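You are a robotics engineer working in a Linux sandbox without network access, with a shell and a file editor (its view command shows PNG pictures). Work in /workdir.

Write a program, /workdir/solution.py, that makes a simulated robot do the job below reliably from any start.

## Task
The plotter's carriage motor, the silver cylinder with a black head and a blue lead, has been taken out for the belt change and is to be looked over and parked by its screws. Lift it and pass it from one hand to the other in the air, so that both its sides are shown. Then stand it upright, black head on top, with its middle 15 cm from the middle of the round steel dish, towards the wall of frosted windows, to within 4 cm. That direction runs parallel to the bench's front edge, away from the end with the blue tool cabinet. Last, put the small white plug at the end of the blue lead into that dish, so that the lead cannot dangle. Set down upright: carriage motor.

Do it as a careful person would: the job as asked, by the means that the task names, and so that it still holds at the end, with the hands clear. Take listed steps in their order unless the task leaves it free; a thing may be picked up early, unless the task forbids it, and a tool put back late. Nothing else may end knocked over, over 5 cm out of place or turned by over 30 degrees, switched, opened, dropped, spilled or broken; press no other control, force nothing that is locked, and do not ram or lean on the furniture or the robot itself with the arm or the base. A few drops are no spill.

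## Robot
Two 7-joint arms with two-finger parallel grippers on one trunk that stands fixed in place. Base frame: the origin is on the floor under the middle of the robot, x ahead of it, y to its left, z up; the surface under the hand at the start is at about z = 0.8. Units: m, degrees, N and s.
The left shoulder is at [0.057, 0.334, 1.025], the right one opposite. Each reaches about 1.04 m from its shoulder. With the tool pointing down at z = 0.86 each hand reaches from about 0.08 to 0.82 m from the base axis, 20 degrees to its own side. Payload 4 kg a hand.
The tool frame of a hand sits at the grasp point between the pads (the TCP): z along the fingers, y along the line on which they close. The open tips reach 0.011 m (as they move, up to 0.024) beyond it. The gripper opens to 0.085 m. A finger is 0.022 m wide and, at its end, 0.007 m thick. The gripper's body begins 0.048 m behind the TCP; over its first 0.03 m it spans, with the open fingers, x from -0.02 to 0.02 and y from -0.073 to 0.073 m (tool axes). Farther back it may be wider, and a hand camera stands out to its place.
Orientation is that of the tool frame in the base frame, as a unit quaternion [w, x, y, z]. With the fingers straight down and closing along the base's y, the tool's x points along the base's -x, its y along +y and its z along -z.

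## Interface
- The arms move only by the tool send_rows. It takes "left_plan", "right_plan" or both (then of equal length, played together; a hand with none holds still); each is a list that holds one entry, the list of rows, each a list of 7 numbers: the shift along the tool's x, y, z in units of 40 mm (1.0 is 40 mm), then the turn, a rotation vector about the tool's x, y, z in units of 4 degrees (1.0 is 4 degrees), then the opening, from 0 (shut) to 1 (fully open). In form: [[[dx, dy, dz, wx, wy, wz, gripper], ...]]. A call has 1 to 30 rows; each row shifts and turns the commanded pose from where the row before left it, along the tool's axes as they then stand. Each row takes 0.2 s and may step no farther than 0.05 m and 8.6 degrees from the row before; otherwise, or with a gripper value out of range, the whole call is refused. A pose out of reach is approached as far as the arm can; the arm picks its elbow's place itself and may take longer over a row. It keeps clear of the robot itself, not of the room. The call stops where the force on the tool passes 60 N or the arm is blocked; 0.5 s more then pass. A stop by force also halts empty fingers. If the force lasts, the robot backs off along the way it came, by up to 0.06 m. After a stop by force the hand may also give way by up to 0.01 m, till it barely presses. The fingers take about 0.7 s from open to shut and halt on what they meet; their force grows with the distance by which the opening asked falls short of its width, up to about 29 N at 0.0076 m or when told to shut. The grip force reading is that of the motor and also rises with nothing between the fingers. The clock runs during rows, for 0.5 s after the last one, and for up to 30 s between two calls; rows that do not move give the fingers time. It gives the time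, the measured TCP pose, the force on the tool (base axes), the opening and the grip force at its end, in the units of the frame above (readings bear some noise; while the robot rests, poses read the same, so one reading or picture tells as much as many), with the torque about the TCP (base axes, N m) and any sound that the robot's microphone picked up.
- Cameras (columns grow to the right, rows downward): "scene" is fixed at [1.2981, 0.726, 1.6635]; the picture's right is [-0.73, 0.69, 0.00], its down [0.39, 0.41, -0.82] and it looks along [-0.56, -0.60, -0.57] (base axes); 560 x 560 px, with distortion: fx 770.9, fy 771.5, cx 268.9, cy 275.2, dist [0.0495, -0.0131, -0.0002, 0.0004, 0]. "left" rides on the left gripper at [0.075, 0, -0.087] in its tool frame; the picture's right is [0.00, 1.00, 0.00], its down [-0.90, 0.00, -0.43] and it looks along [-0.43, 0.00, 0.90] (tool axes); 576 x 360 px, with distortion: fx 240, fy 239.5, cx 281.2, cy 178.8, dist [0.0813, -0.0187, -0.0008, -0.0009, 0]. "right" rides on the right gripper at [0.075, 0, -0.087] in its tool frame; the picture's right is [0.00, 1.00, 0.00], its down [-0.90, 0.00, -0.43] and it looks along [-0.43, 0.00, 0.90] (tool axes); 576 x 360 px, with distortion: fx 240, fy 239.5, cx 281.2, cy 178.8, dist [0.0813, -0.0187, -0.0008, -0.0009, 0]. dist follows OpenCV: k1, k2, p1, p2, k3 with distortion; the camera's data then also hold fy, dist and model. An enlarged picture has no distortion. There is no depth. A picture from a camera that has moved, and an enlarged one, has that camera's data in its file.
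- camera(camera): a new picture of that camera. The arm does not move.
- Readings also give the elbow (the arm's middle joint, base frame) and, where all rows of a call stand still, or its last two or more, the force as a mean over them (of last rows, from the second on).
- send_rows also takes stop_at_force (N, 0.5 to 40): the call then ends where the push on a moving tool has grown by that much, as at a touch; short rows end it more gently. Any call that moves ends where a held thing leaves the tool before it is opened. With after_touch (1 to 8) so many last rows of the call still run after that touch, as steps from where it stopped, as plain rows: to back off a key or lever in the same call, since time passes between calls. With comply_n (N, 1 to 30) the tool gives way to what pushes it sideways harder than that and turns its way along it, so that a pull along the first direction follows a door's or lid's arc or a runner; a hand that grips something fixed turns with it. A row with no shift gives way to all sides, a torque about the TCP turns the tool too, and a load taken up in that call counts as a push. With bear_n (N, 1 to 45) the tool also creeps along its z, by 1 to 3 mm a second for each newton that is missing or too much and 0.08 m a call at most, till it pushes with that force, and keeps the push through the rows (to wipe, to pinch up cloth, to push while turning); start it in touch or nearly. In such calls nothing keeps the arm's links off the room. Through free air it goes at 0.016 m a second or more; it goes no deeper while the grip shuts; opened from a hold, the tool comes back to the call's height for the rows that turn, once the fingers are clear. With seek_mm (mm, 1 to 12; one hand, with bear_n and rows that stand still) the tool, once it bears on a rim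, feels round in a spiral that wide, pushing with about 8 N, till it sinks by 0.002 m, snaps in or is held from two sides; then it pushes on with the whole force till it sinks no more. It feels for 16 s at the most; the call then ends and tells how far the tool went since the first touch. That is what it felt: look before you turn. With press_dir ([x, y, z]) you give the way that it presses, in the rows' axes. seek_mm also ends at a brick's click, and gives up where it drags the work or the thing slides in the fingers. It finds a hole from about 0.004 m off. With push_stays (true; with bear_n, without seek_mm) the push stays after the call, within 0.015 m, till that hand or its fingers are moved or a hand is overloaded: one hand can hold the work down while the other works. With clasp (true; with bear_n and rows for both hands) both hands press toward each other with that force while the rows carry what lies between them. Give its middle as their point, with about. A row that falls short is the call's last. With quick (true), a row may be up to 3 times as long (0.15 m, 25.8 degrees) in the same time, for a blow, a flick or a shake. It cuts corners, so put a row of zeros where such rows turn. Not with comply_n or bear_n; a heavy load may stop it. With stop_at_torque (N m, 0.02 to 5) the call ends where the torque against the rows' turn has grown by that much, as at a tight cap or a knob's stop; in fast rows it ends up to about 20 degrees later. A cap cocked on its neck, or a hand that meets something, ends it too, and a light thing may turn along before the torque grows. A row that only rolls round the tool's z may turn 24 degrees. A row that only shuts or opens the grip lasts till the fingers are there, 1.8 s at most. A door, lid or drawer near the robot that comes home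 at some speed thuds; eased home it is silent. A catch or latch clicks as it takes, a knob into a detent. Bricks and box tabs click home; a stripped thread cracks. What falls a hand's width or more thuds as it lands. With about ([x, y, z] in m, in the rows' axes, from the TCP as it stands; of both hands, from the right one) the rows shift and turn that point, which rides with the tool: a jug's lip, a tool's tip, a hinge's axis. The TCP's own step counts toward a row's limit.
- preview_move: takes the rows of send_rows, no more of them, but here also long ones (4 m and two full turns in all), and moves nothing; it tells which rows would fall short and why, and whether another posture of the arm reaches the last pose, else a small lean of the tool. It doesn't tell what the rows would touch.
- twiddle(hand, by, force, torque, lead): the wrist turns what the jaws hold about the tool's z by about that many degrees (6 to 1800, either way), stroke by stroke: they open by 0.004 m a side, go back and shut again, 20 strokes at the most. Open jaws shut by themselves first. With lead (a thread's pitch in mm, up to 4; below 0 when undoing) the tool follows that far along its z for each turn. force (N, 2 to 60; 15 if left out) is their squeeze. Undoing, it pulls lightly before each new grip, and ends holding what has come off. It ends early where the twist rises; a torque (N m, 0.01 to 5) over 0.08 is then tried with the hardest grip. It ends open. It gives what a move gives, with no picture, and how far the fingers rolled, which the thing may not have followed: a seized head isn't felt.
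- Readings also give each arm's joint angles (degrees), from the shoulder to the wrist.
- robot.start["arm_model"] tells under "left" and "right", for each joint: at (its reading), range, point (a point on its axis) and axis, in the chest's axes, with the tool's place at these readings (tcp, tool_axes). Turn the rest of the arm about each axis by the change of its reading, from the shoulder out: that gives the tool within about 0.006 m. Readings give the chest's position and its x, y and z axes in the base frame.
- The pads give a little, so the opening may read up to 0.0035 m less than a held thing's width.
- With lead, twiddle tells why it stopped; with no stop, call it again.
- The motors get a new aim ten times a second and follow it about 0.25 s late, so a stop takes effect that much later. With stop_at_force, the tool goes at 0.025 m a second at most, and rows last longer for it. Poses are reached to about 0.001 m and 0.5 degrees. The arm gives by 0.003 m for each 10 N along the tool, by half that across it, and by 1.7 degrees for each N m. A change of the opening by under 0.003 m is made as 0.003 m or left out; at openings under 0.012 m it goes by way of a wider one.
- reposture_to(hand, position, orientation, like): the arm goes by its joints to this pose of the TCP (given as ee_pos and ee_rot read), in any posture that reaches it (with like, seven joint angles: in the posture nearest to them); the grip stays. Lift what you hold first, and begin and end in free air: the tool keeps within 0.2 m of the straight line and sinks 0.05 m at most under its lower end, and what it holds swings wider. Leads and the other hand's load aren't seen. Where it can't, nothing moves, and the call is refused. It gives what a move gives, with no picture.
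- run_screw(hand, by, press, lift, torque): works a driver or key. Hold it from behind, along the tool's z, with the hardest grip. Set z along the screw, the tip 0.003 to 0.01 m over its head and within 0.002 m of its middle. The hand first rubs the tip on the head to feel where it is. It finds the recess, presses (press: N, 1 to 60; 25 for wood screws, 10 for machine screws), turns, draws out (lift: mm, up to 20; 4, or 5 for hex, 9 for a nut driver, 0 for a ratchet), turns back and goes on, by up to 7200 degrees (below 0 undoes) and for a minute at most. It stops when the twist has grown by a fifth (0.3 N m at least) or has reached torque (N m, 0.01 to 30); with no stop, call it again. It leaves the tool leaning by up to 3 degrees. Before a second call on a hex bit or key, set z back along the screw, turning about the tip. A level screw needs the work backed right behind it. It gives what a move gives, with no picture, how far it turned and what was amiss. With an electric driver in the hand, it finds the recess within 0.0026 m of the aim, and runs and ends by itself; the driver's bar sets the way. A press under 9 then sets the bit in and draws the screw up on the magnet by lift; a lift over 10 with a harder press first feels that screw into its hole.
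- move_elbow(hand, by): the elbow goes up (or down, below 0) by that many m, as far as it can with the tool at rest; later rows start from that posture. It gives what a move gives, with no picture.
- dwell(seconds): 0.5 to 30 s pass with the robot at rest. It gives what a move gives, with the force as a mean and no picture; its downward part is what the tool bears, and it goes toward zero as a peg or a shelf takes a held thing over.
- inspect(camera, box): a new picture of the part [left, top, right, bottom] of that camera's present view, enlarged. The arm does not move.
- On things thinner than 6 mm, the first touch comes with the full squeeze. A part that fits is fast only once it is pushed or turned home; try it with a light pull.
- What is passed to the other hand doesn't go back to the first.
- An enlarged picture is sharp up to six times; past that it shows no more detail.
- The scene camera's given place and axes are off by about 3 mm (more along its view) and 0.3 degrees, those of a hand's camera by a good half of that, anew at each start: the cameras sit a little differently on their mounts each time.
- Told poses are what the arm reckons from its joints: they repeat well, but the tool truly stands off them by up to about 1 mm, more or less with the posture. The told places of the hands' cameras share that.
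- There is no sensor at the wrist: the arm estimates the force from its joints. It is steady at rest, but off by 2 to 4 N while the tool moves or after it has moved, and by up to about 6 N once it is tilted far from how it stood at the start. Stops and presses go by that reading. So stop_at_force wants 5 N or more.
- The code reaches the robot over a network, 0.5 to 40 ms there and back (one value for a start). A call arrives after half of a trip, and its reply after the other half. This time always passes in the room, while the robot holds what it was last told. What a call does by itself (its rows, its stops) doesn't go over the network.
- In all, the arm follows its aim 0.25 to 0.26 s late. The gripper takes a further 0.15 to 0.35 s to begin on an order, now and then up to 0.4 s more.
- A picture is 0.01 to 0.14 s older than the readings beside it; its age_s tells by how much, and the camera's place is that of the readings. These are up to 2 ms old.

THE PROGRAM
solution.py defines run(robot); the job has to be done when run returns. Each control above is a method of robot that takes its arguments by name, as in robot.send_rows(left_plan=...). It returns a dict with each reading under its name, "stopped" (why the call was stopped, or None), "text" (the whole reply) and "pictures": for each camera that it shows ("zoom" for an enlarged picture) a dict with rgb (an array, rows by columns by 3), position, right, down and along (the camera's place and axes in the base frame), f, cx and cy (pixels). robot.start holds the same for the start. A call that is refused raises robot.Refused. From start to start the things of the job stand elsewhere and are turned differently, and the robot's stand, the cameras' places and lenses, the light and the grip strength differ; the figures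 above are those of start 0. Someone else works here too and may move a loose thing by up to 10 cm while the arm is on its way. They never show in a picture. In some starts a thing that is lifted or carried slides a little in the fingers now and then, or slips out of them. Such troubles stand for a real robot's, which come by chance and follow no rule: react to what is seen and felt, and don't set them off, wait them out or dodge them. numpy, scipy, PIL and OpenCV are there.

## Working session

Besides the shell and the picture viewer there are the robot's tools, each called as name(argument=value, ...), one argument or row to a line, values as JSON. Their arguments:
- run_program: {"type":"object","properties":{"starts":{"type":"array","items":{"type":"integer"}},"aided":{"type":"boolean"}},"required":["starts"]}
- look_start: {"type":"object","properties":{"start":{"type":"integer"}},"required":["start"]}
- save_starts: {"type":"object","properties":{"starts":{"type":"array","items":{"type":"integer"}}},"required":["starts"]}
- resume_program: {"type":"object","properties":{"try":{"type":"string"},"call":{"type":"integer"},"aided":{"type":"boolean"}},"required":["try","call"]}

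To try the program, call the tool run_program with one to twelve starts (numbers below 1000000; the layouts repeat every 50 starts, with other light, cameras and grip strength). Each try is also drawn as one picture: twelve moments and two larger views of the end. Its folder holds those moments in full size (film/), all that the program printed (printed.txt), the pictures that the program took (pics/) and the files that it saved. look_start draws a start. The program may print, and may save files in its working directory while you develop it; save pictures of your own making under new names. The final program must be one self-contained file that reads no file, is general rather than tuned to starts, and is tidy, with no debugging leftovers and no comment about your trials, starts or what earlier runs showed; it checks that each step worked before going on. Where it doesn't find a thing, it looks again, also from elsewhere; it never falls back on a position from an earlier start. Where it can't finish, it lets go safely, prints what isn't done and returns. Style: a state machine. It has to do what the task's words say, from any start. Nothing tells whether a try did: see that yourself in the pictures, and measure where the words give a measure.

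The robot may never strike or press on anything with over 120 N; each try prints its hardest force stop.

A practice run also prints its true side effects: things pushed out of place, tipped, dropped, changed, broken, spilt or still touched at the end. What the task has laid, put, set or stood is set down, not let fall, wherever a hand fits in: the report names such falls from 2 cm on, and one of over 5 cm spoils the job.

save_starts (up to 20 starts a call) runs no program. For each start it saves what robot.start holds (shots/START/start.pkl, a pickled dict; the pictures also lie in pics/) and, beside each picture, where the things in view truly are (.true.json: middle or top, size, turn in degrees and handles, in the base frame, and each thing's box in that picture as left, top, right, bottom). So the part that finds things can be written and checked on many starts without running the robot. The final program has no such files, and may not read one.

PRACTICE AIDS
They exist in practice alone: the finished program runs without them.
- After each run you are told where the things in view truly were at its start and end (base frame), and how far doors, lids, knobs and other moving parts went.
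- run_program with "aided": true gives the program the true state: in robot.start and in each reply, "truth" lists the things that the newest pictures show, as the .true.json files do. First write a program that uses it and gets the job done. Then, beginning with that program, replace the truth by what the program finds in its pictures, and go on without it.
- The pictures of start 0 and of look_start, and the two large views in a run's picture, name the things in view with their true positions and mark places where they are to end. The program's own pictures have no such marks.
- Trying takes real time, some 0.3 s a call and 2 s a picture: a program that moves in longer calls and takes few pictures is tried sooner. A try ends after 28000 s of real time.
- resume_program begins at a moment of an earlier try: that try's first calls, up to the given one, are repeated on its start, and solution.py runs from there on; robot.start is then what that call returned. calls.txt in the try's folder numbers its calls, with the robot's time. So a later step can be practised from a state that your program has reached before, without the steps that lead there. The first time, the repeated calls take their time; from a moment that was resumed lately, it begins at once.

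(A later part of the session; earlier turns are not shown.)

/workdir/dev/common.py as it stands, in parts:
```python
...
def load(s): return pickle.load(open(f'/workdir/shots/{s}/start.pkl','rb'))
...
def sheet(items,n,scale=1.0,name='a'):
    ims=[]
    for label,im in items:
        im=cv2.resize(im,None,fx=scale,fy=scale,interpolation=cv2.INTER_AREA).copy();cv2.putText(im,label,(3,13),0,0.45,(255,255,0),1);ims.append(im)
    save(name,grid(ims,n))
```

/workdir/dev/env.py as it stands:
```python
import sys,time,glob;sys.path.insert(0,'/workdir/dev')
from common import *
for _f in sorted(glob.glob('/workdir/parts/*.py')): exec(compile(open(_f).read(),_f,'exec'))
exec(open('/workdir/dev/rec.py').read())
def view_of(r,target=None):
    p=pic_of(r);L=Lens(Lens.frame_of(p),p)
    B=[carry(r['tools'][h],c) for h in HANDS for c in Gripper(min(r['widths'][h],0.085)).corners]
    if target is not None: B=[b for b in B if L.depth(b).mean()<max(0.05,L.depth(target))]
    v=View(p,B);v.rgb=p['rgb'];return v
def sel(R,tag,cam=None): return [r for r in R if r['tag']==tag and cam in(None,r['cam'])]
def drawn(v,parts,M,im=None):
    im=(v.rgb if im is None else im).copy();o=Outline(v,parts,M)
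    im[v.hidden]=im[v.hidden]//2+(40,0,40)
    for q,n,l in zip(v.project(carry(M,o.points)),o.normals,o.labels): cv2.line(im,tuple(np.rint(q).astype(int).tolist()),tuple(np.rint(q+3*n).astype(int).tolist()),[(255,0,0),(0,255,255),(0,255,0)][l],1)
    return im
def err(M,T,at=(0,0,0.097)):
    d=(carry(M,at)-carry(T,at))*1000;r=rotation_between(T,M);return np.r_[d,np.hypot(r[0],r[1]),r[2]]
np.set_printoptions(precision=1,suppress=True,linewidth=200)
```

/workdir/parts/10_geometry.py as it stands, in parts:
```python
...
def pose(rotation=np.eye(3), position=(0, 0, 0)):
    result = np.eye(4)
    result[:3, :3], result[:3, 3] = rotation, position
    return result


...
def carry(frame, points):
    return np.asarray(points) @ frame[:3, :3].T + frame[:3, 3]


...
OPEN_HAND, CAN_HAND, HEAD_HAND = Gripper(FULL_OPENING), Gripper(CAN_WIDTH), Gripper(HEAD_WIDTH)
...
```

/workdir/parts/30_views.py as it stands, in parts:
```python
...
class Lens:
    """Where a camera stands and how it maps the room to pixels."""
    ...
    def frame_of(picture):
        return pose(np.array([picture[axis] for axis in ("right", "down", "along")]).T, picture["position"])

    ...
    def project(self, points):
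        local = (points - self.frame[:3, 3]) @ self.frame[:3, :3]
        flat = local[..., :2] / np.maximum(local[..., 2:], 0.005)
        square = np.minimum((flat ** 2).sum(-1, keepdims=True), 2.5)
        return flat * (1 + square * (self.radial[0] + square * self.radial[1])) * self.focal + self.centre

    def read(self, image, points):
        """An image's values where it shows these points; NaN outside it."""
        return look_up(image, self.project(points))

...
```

View /workdir/view/a.png

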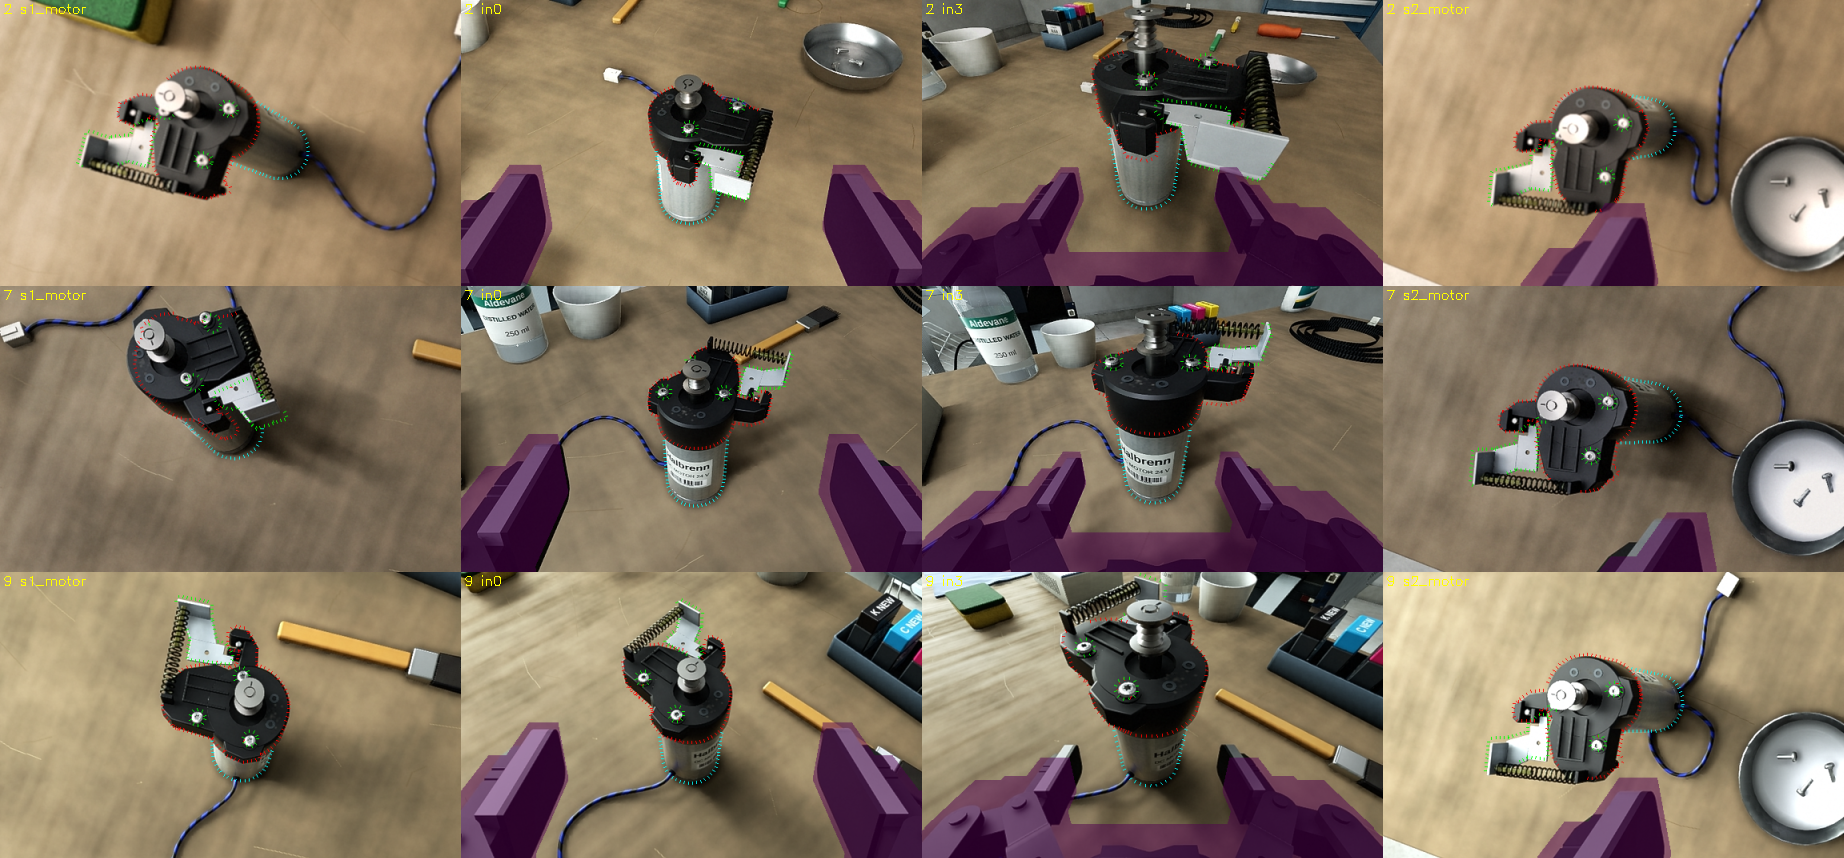

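```bash
cd /workdir && cat > dev/c1.py <<'E'
exec(open('dev/env.py').read())
it=[]
for s,h in ((2,'left'),(5,'right'),(12,'left')):
    st=load(s);p=st['pictures'][h];L=Lens(Lens.frame_of(p),p);T=pose(Rotation.from_quat(np.roll(st[h+'_ee_rot'],-1)).as_matrix(),st[h+'_ee_pos'])
    for x0 in (110,340):
        im=cv2.resize(np.clip(255*(p['rgb'][200:330,x0:x0+120]/255.)**0.5,0,255).astype(np.uint8),None,fx=4,fy=4,interpolation=cv2.INTER_CUBIC)
        for c in OPEN_HAND.corners[:4]:
            q=(L.project(carry(T,c))-(x0,200)+0.5)*4-0.5;cv2.polylines(im,[cv2.convexHull(q.astype(np.int32))],True,(255,0,0),1)
        it.append((str(s),im))
sheet(it,4)
print(OPEN_HAND.corners[0]*1000)
E
python dev/c1.py
```

```text
[[-11.   42.5 -10. ]
 [-11.   42.5  11. ]
 [-11.   50.5 -10. ]
 [-11.   50.5  11. ]
 [ 11.   42.5 -10. ]
 [ 11.   42.5  11. ]
 [ 11.   50.5 -10. ]
 [ 11.   50.5  11. ]]
```

View /workdir/view/a.png

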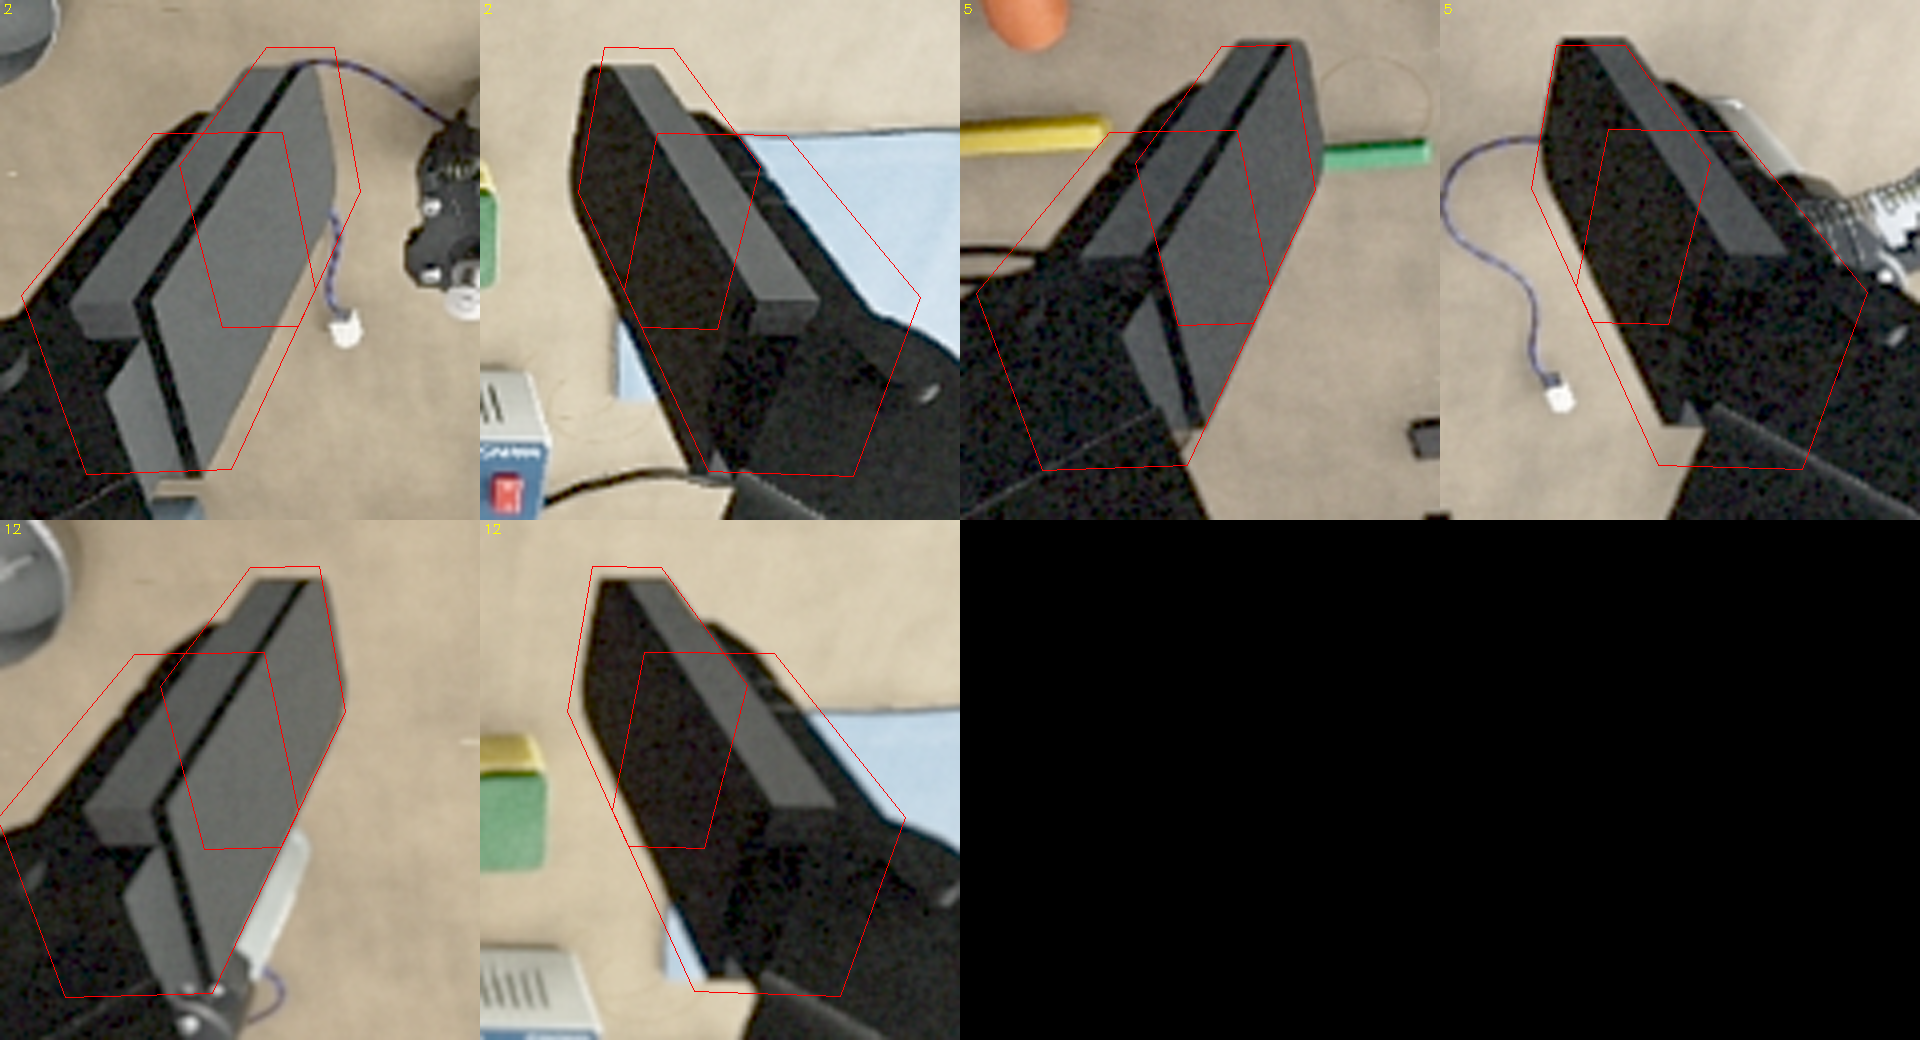

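```bash
cd /workdir && ls . parts dev runs && wc -l parts/* dev/*.py && cat parts/10_geometry.py
```

```text
.:
dev
parts
pics
runs
shots
solution.py
start0
view

dev:
base.py
c1.py
col.py
common.py
env.py
exp2.py
exp3.py
exp_lib.py
f1.py
geo.py
geo2.py
geo3.py
geo4.py
k1.py
meas.py
meas2.py
meas3.py
plan_test.py
rec.py
v1.py

parts:
10_geometry.py
20_robot.py
30_views.py
32_fitting.py
40_planning.py

runs:
003_start0
004_start8
005_start8
006_start4
007_start0
007_start1
007_start15
007_start4
007_start7
007_start9
008_start0
008_start1
009_start1
009_start10
009_start11
009_start15
009_start2
009_start3
009_start5
009_start6
009_start7
009_start9
  192 parts/10_geometry.py
  139 parts/20_robot.py
  119 parts/30_views.py
   83 parts/32_fitting.py
  140 parts/40_planning.py
   54 dev/base.py
   11 dev/c1.py
   15 dev/col.py
   29 dev/common.py
   18 dev/env.py
   51 dev/exp2.py
  119 dev/exp3.py
   31 dev/exp_lib.py
   13 dev/f1.py
   52 dev/geo.py
   27 dev/geo2.py
   21 dev/geo3.py
   23 dev/geo4.py
    5 dev/k1.py
   14 dev/meas.py
   22 dev/meas2.py
   18 dev/meas3.py
   27 dev/plan_test.py
   30 dev/rec.py
   10 dev/v1.py
 1263 total
"""Pass the carriage motor from hand to hand, stand it beside the dish, put its plug in the dish.

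Lengths are in metres and angles in degrees. A pose is a 4 x 4 matrix. The motor's own frame has
its origin in the middle of the can's foot, z up the shaft and -x where the lead leaves.
"""
import itertools
from collections import namedtuple

import cv2
import numpy as np
from scipy import ndimage, optimize
from scipy.spatial.transform import Rotation

HANDS = ("left", "right")
OTHER = {"left": "right", "right": "left"}
SIDE = {"left": 1.0, "right": -1.0}
MM = 0.001

BENCH_Z = 0.8
FULL_OPENING = 0.085
PARKING_DISTANCE = 0.15


# ---------------------------------------------------------------------------------------- poses

def pose(rotation=np.eye(3), position=(0, 0, 0)):
    result = np.eye(4)
    result[:3, :3], result[:3, 3] = rotation, position
    return result


def shift(x=0.0, y=0.0, z=0.0):
    return pose(position=(x, y, z))


def turn(x=0.0, y=0.0, z=0.0):
    return pose(Rotation.from_rotvec([x, y, z], degrees=True).as_matrix())


def aim(azimuth, pitch, camera_up=True):
    """Tool attitude: fingers along the azimuth, pitched down, closing on a level line."""
    return turn(z=azimuth) @ turn(y=90 + pitch) @ turn(z=180 * camera_up)


def inverse(frame):
    return np.linalg.inv(frame)


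def carry(frame, points):
    return np.asarray(points) @ frame[:3, :3].T + frame[:3, 3]


def rotation_between(a, b):
    return Rotation.from_matrix(a[:3, :3].T @ b[:3, :3]).as_rotvec(degrees=True)


def apart(a, b):
    """Distance and angle between two poses."""
    return np.linalg.norm(a[:3, 3] - b[:3, 3]), np.linalg.norm(rotation_between(a, b))


def blend(a, b, share):
    rotation = a[:3, :3] @ turn(*share * rotation_between(a, b))[:3, :3]
    return pose(rotation, a[:3, 3] + share * (b[:3, 3] - a[:3, 3]))


def subdivide(poses, parts):
    """The same path with each leg cut into parts."""
    return [blend(a, b, k / parts) for a, b in zip(poses, poses[1:]) for k in range(parts)] + [poses[-1]]


def bearing(vector):
    return np.degrees(np.arctan2(vector[1], vector[0]))


def heading(angle):
    return np.array([np.cos(np.radians(angle)), np.sin(np.radians(angle)), 0.0])


def wrap(angle):
    return (angle + 180) % 360 - 180


def lean(frame):
    return np.degrees(np.arccos(np.clip(frame[2, 2], -1, 1)))


def yaw(frame):
    return bearing(frame[:2, 0])


def circle(radius, count=24, centre=(0, 0)):
    angles = np.arange(count) * 2 * np.pi / count
    return np.c_[np.cos(angles), np.sin(angles)] * radius + centre


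# --------------------------------------------------------------------------------------- shapes

BLACK, SILVER, WHITE, MIXED = range(4)


def prism(outline, low, high):
    """Corners of an upright prism that is given in millimetres."""
    return np.array([(x, y, z) for z in (low, high) for x, y in outline]) * MM


CAN_WIDTH, HEAD_WIDTH = 0.048, 0.058
MOTOR_MIDDLE = np.array([0.011, 0.0146, 0.059])
LEAD_EXIT = np.array([-0.024, 0.0, 0.012])
CAN = prism(circle(24), 0, 82)
HEAD_PARTS = [
    (BLACK, prism(circle(27), 82, 105)),
    (BLACK, prism([(-19, 18), (-16, 47), (-10, 54), (1, 54), (10, 51), (17, 44), (24, 26), (22, 16)], 87, 105)),
    (BLACK, prism([(-24, 10), (-30, 8), (-32.5, -3), (-29, -14), (-22, -15)], 92, 104)),
    (BLACK, prism([(26, 11), (49, 11), (49, 9), (40, 1), (27, -1)], 90, 103)),
    (BLACK, prism([(42, 9), (42, 19), (46, 20), (49, 17), (49, 9)], 90, 105)),
    (BLACK, prism(circle(6, 8, (-8, 45)), 78, 87)),
    (BLACK, prism(circle(3, 6, (-8, 45)), 68, 78)),
    (WHITE, prism([(25, 44), (38, 44), (38, 22), (32, 16), (27, 16)], 102, 104)),
    (WHITE, prism([(38, 44), (54, 53), (54, 34), (38, 28)], 101, 103)),
    (WHITE, prism([(53, 34), (53, 55), (55, 55), (55, 34)], 101, 117)),
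    (MIXED, prism([(-8, 49), (-8, 56), (53, 56), (53, 49)], 108, 116)),
    (MIXED, prism(circle(4, 8), 105, 115)),
    (MIXED, prism(circle(9, 12), 115, 130)),
    *[(WHITE, prism(circle(4, 10, screw), 106, 109)) for screw in ((-21.5, -6), (18, 7), (-14, 30.5))],
]
MOTOR_PARTS = [(SILVER, CAN), *HEAD_PARTS]


def prism_skin(corners):
    """Points along a prism's outline, at several heights."""
    low, high = np.split(corners, 2)
    outline = np.concatenate([np.linspace(a, b, int(np.linalg.norm(b - a) / 0.006) + 1, endpoint=False)
                              for a, b in zip(low, np.roll(low, -1, axis=0))])
    rise = high[0] - low[0]
    return np.concatenate([outline + share * rise for share in np.linspace(0, 1, 2 + int(rise[2] / 0.012))])


HEAD_SKIN = np.concatenate([prism_skin(corners) for _, corners in HEAD_PARTS])
MOTOR_SKIN = np.concatenate([HEAD_SKIN, prism_skin(CAN)])

DISH_RADIUS, DISH_FLOOR = 0.055, 0.003
DISH = np.concatenate([prism(circle(radius, 36), height, height)[:36] for radius, height in ((55, 27), (44, 0))])
DISH_PARTS = [(SILVER, DISH)]
DISH_SKIN = np.concatenate([DISH[:36], (DISH[:36] + DISH[36:]) / 2])

PLUG_WIDTH = 0.012
PLUG_PARTS = [(WHITE, prism([(-9, -6), (9, -6), (9, 6), (-9, 6)], 0, 12))]


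def tip_reach(opening):
    """How far the finger tips stand beyond the TCP; they swing forward as they close."""
    return np.sqrt(0.0575 ** 2 - (opening / 2 - 0.0057) ** 2) - 0.0332


class Gripper:
    """A hand at some opening, as boxes in its tool frame. The first four boxes are the pads."""

    def __init__(self, opening):
        half, tip = opening / 2 / MM, tip_reach(opening) / MM
        finger = [(11, half, half + 8, tip - 21, tip), (11, half, half + 13, tip - 37, tip - 16),
                  (14, half, half + 31, tip - 56, tip - 35), (20, half - 6, half + 14, -60, tip - 39),
                  (14, half, 73, -92, tip - 53)]
        boxes = [(-x, x, *sorted((s * near, s * far)), back, front)
                 for x, near, far, back, front in finger for s in (1, -1)]
        boxes += [(-20, 20, -42, 42, -103, -48), (-38, 38, -38, 38, -150, -103), (-44, 44, -44, 44, -350, -150),
                  (-56, -35, -20, 20, -118, -82), (66, 98, -13, 13, -113, -83), (35, 70, -5, 5, -125, -103),
                  (35, 82, -45, 45, -172, -145)]
        limits = np.array(boxes, np.float32).reshape(-1, 3, 2) * MM
        self.centres, self.halves = limits.mean(2), np.ptp(limits, axis=2) / 2
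        self.corners = [np.array(list(itertools.product(*box))) for box in limits]
        self.skin = np.concatenate([self._faces(box) for box in limits])

    @staticmethod
    def _faces(box):
        ticks = [np.linspace(low, high, 2 + int((high - low) / 0.012)) for low, high in box]
        points = np.array(list(itertools.product(*ticks)))
        return points[np.isclose(points[..., None], box).any((1, 2))]

    def clearance(self, tools, points, first_box=0):
        """Least distance between the points and the hand at any of these poses, up to 3 cm."""
        points = np.concatenate([carry(inverse(tool), points) for tool in tools]).astype(np.float32)
        points = points[(np.abs(points[:, :2]) < 0.13).all(1) & (points[:, 2] < 0.06)]
        beyond = np.abs(points[:, None] - self.centres[first_box:]) - self.halves[first_box:]
        distance = np.linalg.norm(np.maximum(beyond, 0), axis=2) + np.minimum(beyond.max(2), 0)
        return float(distance.min(initial=0.03))


PLUG_OPENING = 0.034
OPEN_HAND, CAN_HAND, HEAD_HAND = Gripper(FULL_OPENING), Gripper(CAN_WIDTH), Gripper(HEAD_WIDTH)
PLUG_HAND = Gripper(PLUG_OPENING)
```

```bash
cd /workdir && cat parts/20_robot.py parts/30_views.py parts/32_fitting.py
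```

```text
# ---------------------------------------------------------------------------------------- robot

class Chain:
    """Kinematics of one arm, for many postures at once."""

    REST = np.radians([0, 45, -15, 80, 0, 0, 0])
    PULL = np.array([0, 0, 0.02, 0, 0.006, 0.006, 0.006]) ** 2
    SEEDS = np.radians([[0, 45, -15, 80, roll, bend, 0] for roll in (-60, 60) for bend in (-60, 60)])

    def __init__(self, model, chest):
        self.zero = np.radians(model["at"])
        self.axes = np.array(model["axis"]) @ chest[:3, :3].T
        self.axes /= np.linalg.norm(self.axes, axis=1, keepdims=True)
        self.pivots = carry(chest, model["point"])
        self.tool = chest @ pose(np.array(model["tool_axes"]).T, model["tcp"])
        self.low, self.high = np.radians(model["range"]).T
        self.shoulder = self.pivots[1]

    def forward(self, joints):
        """Tool poses, joint axes and joint positions."""
        frame = np.tile(np.eye(4), (len(joints), 1, 1))
        axes, pivots = [], []
        for axis, pivot, angle in zip(self.axes, self.pivots, (joints - self.zero).T):
            axes.append(frame[:, :3, :3] @ axis)
            pivots.append(frame[:, :3, :3] @ pivot + frame[:, :3, 3])
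            frame[:, :3, :3] = frame[:, :3, :3] @ Rotation.from_rotvec(np.outer(angle, axis)).as_matrix()
            frame[:, :3, 3] = pivots[-1] - frame[:, :3, :3] @ pivot
        return frame @ self.tool, np.stack(axes, 1), np.stack(pivots, 1)

    def track(self, goals, joints, rounds=12):
        """Postures near the given ones that reach the goals, and their strain (infinite if none does)."""
        for _ in range(rounds):
            tools, axes, pivots = self.forward(joints)
            twist = Rotation.from_matrix(goals[:, :3, :3] @ tools[:, :3, :3].transpose(0, 2, 1)).as_rotvec()
            error = np.c_[goals[:, :3, 3] - tools[:, :3, 3], 0.25 * twist]
            slopes = np.concatenate([np.cross(axes, tools[:, None, :3, 3] - pivots), 0.25 * axes], 2)
            stiffness = slopes @ slopes.transpose(0, 2, 1) + np.diag(self.PULL + 4e-4)
            drive = slopes @ error[..., None] + (self.PULL * (self.REST - joints))[..., None]
            step = np.linalg.solve(stiffness, drive)[..., 0]
            step /= np.maximum(1, np.abs(step).max(1, keepdims=True) / 0.5)
            joints = np.clip(joints + step, self.low + 0.05, self.high - 0.05)
        room = np.minimum(joints - self.low, self.high - joints)
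        strain = (np.maximum(0, 1 - room / 0.45) ** 2).sum(1) + np.maximum(0, 1.25 - pivots[:, 3, 2]) * 4
        return joints, np.where(np.linalg.norm(error, axis=1) < 0.003, strain, np.inf)

    def solve(self, goals):
        """The least strained posture for each goal, and that strain."""
        goals, count = np.asarray(goals), len(self.SEEDS)
        joints, strain = self.track(np.repeat(goals, count, 0), np.tile(self.SEEDS, (len(goals), 1)), 30)
        best = strain.reshape(-1, count).argmin(1) + count * np.arange(len(goals))
        return joints[best], strain[best]

    def follow(self, paths, joints):
        """The worst strain along each path of poses, all of equal length."""
        worst = np.zeros(len(paths))
        for goals in np.asarray(paths).transpose(1, 0, 2, 3):
            joints, strain = self.track(goals, joints)
            worst = np.maximum(worst, strain)
        return worst


class Rig:
    """The robot, with its latest readings."""

    ROW_TIME, ROW_SHIFT, ROW_TURN, MOST_ROWS = 0.2, 0.04, 4.0, 30

    def __init__(self, robot):
        self.robot, self.readings = robot, dict(robot.start)
        chest = pose(np.array(self.readings["chest axes"]).T, self.readings["chest position"])
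        self.chains = {hand: Chain(self.readings["arm_model"][hand], chest) for hand in HANDS}
        self.openings = {hand: 1.0 for hand in HANDS}

    def call(self, control, **arguments):
        reply = getattr(self.robot, control)(**arguments)
        self.readings.update(reply)
        return reply

    def tool(self, hand):
        rotation = Rotation.from_quat(np.roll(self.readings[hand + "_ee_rot"], -1))
        return pose(rotation.as_matrix(), self.readings[hand + "_ee_pos"])

    def joints(self, hand):
        return np.radians(self.readings[hand + "_joint angles"])

    def width(self, hand):
        return self.readings[hand + "_width"]

    def force(self, hand):
        return np.array(self.readings[hand + "_ft_force"])

    def _rows(self, hand, poses):
        rows = []
        for here, there in zip(poses, poses[1:]):
            step = (inverse(here) @ there)[:3, 3] / self.ROW_SHIFT
            rows.append([*step.tolist(), *(rotation_between(here, there) / self.ROW_TURN).tolist(),
                         self.openings[hand]])
        return rows

    def move_both(self, goals, speed=0.15, **options):
        """Move hands straight to their goals, easing in and out. Returns why it stopped early, or None."""
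        starts = {hand: self.tool(hand) for hand in goals}
        distance, angle = np.max([apart(starts[hand], goals[hand]) for hand in goals], axis=0)
        count = int(np.ceil(max(distance / speed, angle / min(36, 300 * speed)) / self.ROW_TIME)) + 2
        pace = np.minimum(3, np.minimum(np.arange(1, count + 1), np.arange(count, 0, -1)))
        shares = np.r_[0, np.cumsum(pace)] / pace.sum()
        plans = {hand: self._rows(hand, [blend(starts[hand], goals[hand], share) for share in shares])
                 for hand in goals}
        for first in range(0, count, self.MOST_ROWS):
            part = {hand + "_plan": [rows[first:first + self.MOST_ROWS]] for hand, rows in plans.items()}
            stopped = self.call("send_rows", **part, **options)["stopped"]
            if stopped:
                return stopped
        return None

    def move(self, hand, goal, speed=0.15, **options):
        return self.move_both({hand: goal}, speed, **options)

    def reposture(self, hand, goal, joints):
        """Go to a pose in free air by way of the joints. Returns whether the arm got there."""
        orientation = np.roll(Rotation.from_matrix(goal[:3, :3]).as_quat(), 1)
        try:
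            self.call("reposture_to", hand=hand, position=goal[:3, 3].tolist(),
                      orientation=orientation.tolist(), like=np.degrees(joints).tolist())
        except self.robot.Refused:
            return False
        return self.at(hand, goal)

    def at(self, hand, goal, distance=0.01, angle=4.0):
        off_by, turned_by = apart(self.tool(hand), goal)
        return off_by < distance and turned_by < angle

    def grip(self, hand, *widths):
        """Drive the fingers to each of these widths in turn. Returns the width that is read then."""
        shares = [float(np.clip(width / FULL_OPENING, 0, 1)) for width in widths]
        self.call("send_rows", **{hand + "_plan": [[[0, 0, 0, 0, 0, 0, share] for share in shares]]})
        self.openings[hand] = shares[-1]
        return self.width(hand)


# ------------------------------------------------------------------------------------- pictures

class Lens:
    """Where a camera stands and how it maps the room to pixels."""

    def __init__(self, frame, picture):
        self.frame, self.shape = frame, picture["rgb"].shape[:2]
        self.focal = np.array([picture["f"], picture.get("fy", picture["f"])])
        self.centre = np.array([picture["cx"], picture["cy"]])
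        self.radial = picture.get("dist", (0.0, 0.0))[:2]

    @staticmethod
    def frame_of(picture):
        return pose(np.array([picture[axis] for axis in ("right", "down", "along")]).T, picture["position"])

    def depth(self, points):
        return (points - self.frame[:3, 3]) @ self.frame[:3, 2]

    def project(self, points):
        local = (points - self.frame[:3, 3]) @ self.frame[:3, :3]
        flat = local[..., :2] / np.maximum(local[..., 2:], 0.005)
        square = np.minimum((flat ** 2).sum(-1, keepdims=True), 2.5)
        return flat * (1 + square * (self.radial[0] + square * self.radial[1])) * self.focal + self.centre

    def read(self, image, points):
        """An image's values where it shows these points; NaN outside it."""
        return look_up(image, self.project(points))

    def paint(self, canvas, corners, value):
        """Fill the outline of a convex body."""
        pixels = np.rint(np.clip(self.project(corners), -8000, 8000) * 8).astype(np.int32)
        cv2.fillConvexPoly(canvas, cv2.convexHull(pixels), value, shift=3)

    def silhouette(self, bodies, margin=0):
        canvas = np.zeros(self.shape, np.uint8)
        for corners in bodies:
            if self.depth(corners).min() > 0.002:
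                self.paint(canvas, corners, 1)
        return cv2.dilate(canvas, np.ones((2 * margin + 1,) * 2)) > 0


def look_up(image, pixels):
    return cv2.remap(image, pixels.astype(np.float32), None, cv2.INTER_LINEAR, borderValue=(np.nan,) * 4)


def local_mean(values, weights, reach):
    """The weighted mean of an image around each pixel, tending to its overall mean where weights are few."""
    sums, counts = (cv2.GaussianBlur(cv2.resize(image, None, fx=1 / 8, fy=1 / 8, interpolation=cv2.INTER_AREA),
                                     (0, 0), reach / 8) for image in (values * weights[..., None], weights))
    overall = sums.sum((0, 1)) / (counts.sum() + 1e-6)
    return cv2.resize((sums + 0.02 * overall) / (counts[..., None] + 0.02), weights.shape[::-1])


def against_bench(rgb, hidden):
    """How much lighter, greyer and greener each pixel is than the wooden bench around it."""
    red, green, blue = np.log(cv2.GaussianBlur(rgb.astype(np.float32), (0, 0), 0.7) + 6).transpose(2, 0, 1)
    colours = np.dstack([(red + green + blue) / 3, red - blue, green - (red + blue) / 2])
    wood = (colours[..., 0] > 3.5) & (colours[..., 1] > 0.15) & (np.abs(colours[..., 2] - 0.04) < 0.12) & ~hidden
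    if wood.any():
        wood &= (np.abs(colours - np.median(colours[wood], axis=0)) < (0.7, 0.13, 0.06)).all(2)
    bench = local_mean(colours, wood.astype(np.float32), 40)
    light, warmth, tint = (colours - bench).transpose(2, 0, 1)
    return light, -warmth / np.maximum(bench[..., 1], 0.2), tint


class View(Lens):
    """A picture, turned into maps of what each pixel looks like. Pixels behind the hands are NaN."""

    def __init__(self, picture, hands):
        super().__init__(self.frame_of(picture), picture)
        self.hidden = self.silhouette(hands, margin=2)
        self.light, grey, tint = against_bench(picture["rgb"], self.hidden)
        neutral, dark = np.clip(grey, 0, 1) * np.clip(3 - np.abs(tint) / 0.08, 0, 1), np.clip(-self.light, -0.5, 1)
        self.looks = np.dstack([0.5 * neutral + 0.5 * dark,
                                np.maximum(neutral, np.clip(np.abs(self.light) / 0.9, 0, 0.8)),
                                0.5 * neutral + np.clip(self.light, -0.7, 0.5)])
        self.bare = self.masked((np.abs(grey) < 0.33) & (np.abs(tint) < 0.07) & (np.abs(self.light + 0.3) < 0.8))
        self.blue = self.masked((grey > 1.6) & (tint < -0.12))
        self.blurred = {}

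    def masked(self, image):
        image = image.astype(np.float32)
        image[self.hidden] = np.nan
        return image

    def soft_looks(self, blur):
        """How black, silver and white each pixel looks, blurred over so many pixels."""
        if blur not in self.blurred:
            self.blurred[blur] = self.masked(cv2.GaussianBlur(self.looks, (0, 0), blur))
        return self.blurred[blur]


class Eyes:
    """Takes pictures with the hand cameras."""

    def __init__(self, rig):
        self.rig, self.samples = rig, rig.readings["pictures"]
        self.mounts = {hand: inverse(rig.tool(hand)) @ Lens.frame_of(self.samples[hand]) for hand in HANDS}

    def lens(self, hand):
        return Lens(self.rig.tool(hand) @ self.mounts[hand], self.samples[hand])

    def hands(self, lens, nearer_than=np.inf):
        boxes = [carry(self.rig.tool(hand), corners)
                 for hand in HANDS for corners in Gripper(min(self.rig.width(hand), FULL_OPENING)).corners]
        return [box for box in boxes if lens.depth(box).mean() < nearer_than]

    def wide(self, hand):
        return View(self.rig.call("camera", camera=hand)["pictures"][hand], self.hands(self.lens(hand)))

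    def close_up(self, hand, point, radius):
        """An enlarged view of the ball about the point."""
        lens = self.lens(hand)
        size, depth = np.array(lens.shape[::-1]), max(lens.depth(point), 0.05)
        half = size * np.clip(lens.focal[1] * radius / depth / size[1], 1 / 12, 1 / 2)
        middle = np.clip(lens.project(point), half, size - half)
        box = np.rint([*(middle - half), *(middle + half)]).astype(int).tolist()
        return View(self.rig.call("inspect", camera=hand, box=box)["pictures"]["zoom"], self.hands(lens, depth))

# -------------------------------------------------------------------------------------- fitting

Fit = namedtuple("Fit", "score pose")


class Outline:
    """Probes along the visible edges of a model, as one view shows it near some pose."""

    def __init__(self, view, parts, guess):
        self.view = view
        eye = carry(inverse(guess), view.frame[:3, 3])
        self.scale = view.focal[0] / max(view.depth(carry(guess, parts[0][1].max(0) * (0, 0, 1))), 0.05)
        parts = sorted(parts, key=lambda part: -abs(part[1][:, 2].mean() - eye[2]))
        canvas, probes = np.full(view.shape, len(parts), np.uint8), []
        for index, (_, corners) in enumerate(parts):
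            view.paint(canvas, carry(guess, corners), index)
            probes.append(self._around(corners, guess, index))
        self.points, self.normals, owners = map(np.concatenate, zip(*probes))
        labels = np.array([label for label, _ in parts] + [-1])
        pixels = view.project(carry(guess, self.points))
        inside, outside = (labels[ndimage.map_coordinates(canvas, (pixels + side * self.normals).T[::-1], order=0, mode="nearest")]
                           for side in (-1.5, 2.0))
        keep = (inside == labels[owners]) & (outside != inside) & (inside != MIXED) & (outside != MIXED)
        keep &= np.isfinite(look_up(view.bare, pixels[None])[0])
        self.points, self.normals, self.labels = self.points[keep], self.normals[keep], inside[keep]

    def _around(self, corners, guess, index):
        pixels = self.view.project(carry(guess, corners))
        hull = cv2.convexHull(pixels.astype(np.float32), returnPoints=False)[:, 0]
        hull = np.r_[hull, hull[0]]
        sides = np.diff(pixels[hull], axis=0)
        lengths = np.linalg.norm(sides, axis=1) + 1e-9
        marks = np.r_[0, np.cumsum(lengths)]
        places = np.interp(np.arange(0.001, marks[-1] / self.scale, 0.003) * self.scale, marks, np.arange(len(hull)))
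        side, share = places.astype(int), places[:, None] % 1
        points = corners[hull[side]] * (1 - share) + corners[hull[side + 1]] * share
        return points, (sides[:, ::-1] * (1, -1) / lengths[:, None])[side], np.full(len(side), index)

    def contrast(self, poses, blur):
        """For each pose, the summed step in looks from outside the edges to inside them."""
        if not len(self.points):
            return np.zeros(len(poses))
        reach = float(np.clip(np.round(blur * self.scale), 1, 24))
        pixels = self.view.project(self.points @ poses[:, :3, :3].transpose(0, 2, 1) + poses[:, None, :3, 3])
        looks = self.view.soft_looks(0.6 * reach)
        step = look_up(looks, pixels - reach * self.normals) - look_up(looks, pixels + reach * self.normals)
        return np.nansum(np.minimum(step[:, np.arange(len(self.points)), self.labels], 0.6), axis=1) / 0.6


def agreement(outlines, poses, blur):
    return sum(outline.contrast(poses, blur) for outline in outlines) / (sum(len(o.points) for o in outlines) + 10)


def displaced(guess, frame, changes):
    """The guess, shifted and turned in the given frame by each row of changes."""
    moves = np.tile(np.eye(4), (len(changes), 1, 1))
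    moves[:, :3, :3], moves[:, :3, 3] = Rotation.from_rotvec(changes[:, 3:], degrees=True).as_matrix(), changes[:, :3]
    return frame @ moves @ inverse(frame) @ guess


def refine(views, parts, guess, doubt, frame=None, blurs=(0.006, 0.003, 0.0018), rounds=7):
    """The pose near the guess that fits the views best.

    doubt says how far the guess may be off along and about the axes of the frame (by default its own).
    """
    frame, doubt = guess if frame is None else frame, np.array(doubt)
    random = np.random.default_rng(0)
    mean, scatter = np.zeros(6), np.eye(6)
    for blur in blurs:
        outlines = [Outline(view, parts, displaced(guess, frame, mean[None] * doubt)[0]) for view in views]
        for _ in range(rounds):
            trials = np.vstack([mean, random.multivariate_normal(mean, scatter, 90)])
            scores = agreement(outlines, displaced(guess, frame, trials * doubt), blur)
            best = trials[np.argsort(0.002 * (trials ** 2).sum(1) - scores)[:12]] - mean
            mean, scatter = mean + best.mean(0), 0.35 * scatter + 0.65 * best.T @ best / len(best)
        scatter = scatter + 0.02 * np.eye(6)
    found = displaced(guess, frame, mean[None] * doubt)
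    return Fit(float(agreement([Outline(view, parts, found[0]) for view in views], found, blurs[-1])[0]), found[0])


def best_of(fits):
    return max(fits, key=lambda fit: fit.score, default=Fit(0.0, None))
```

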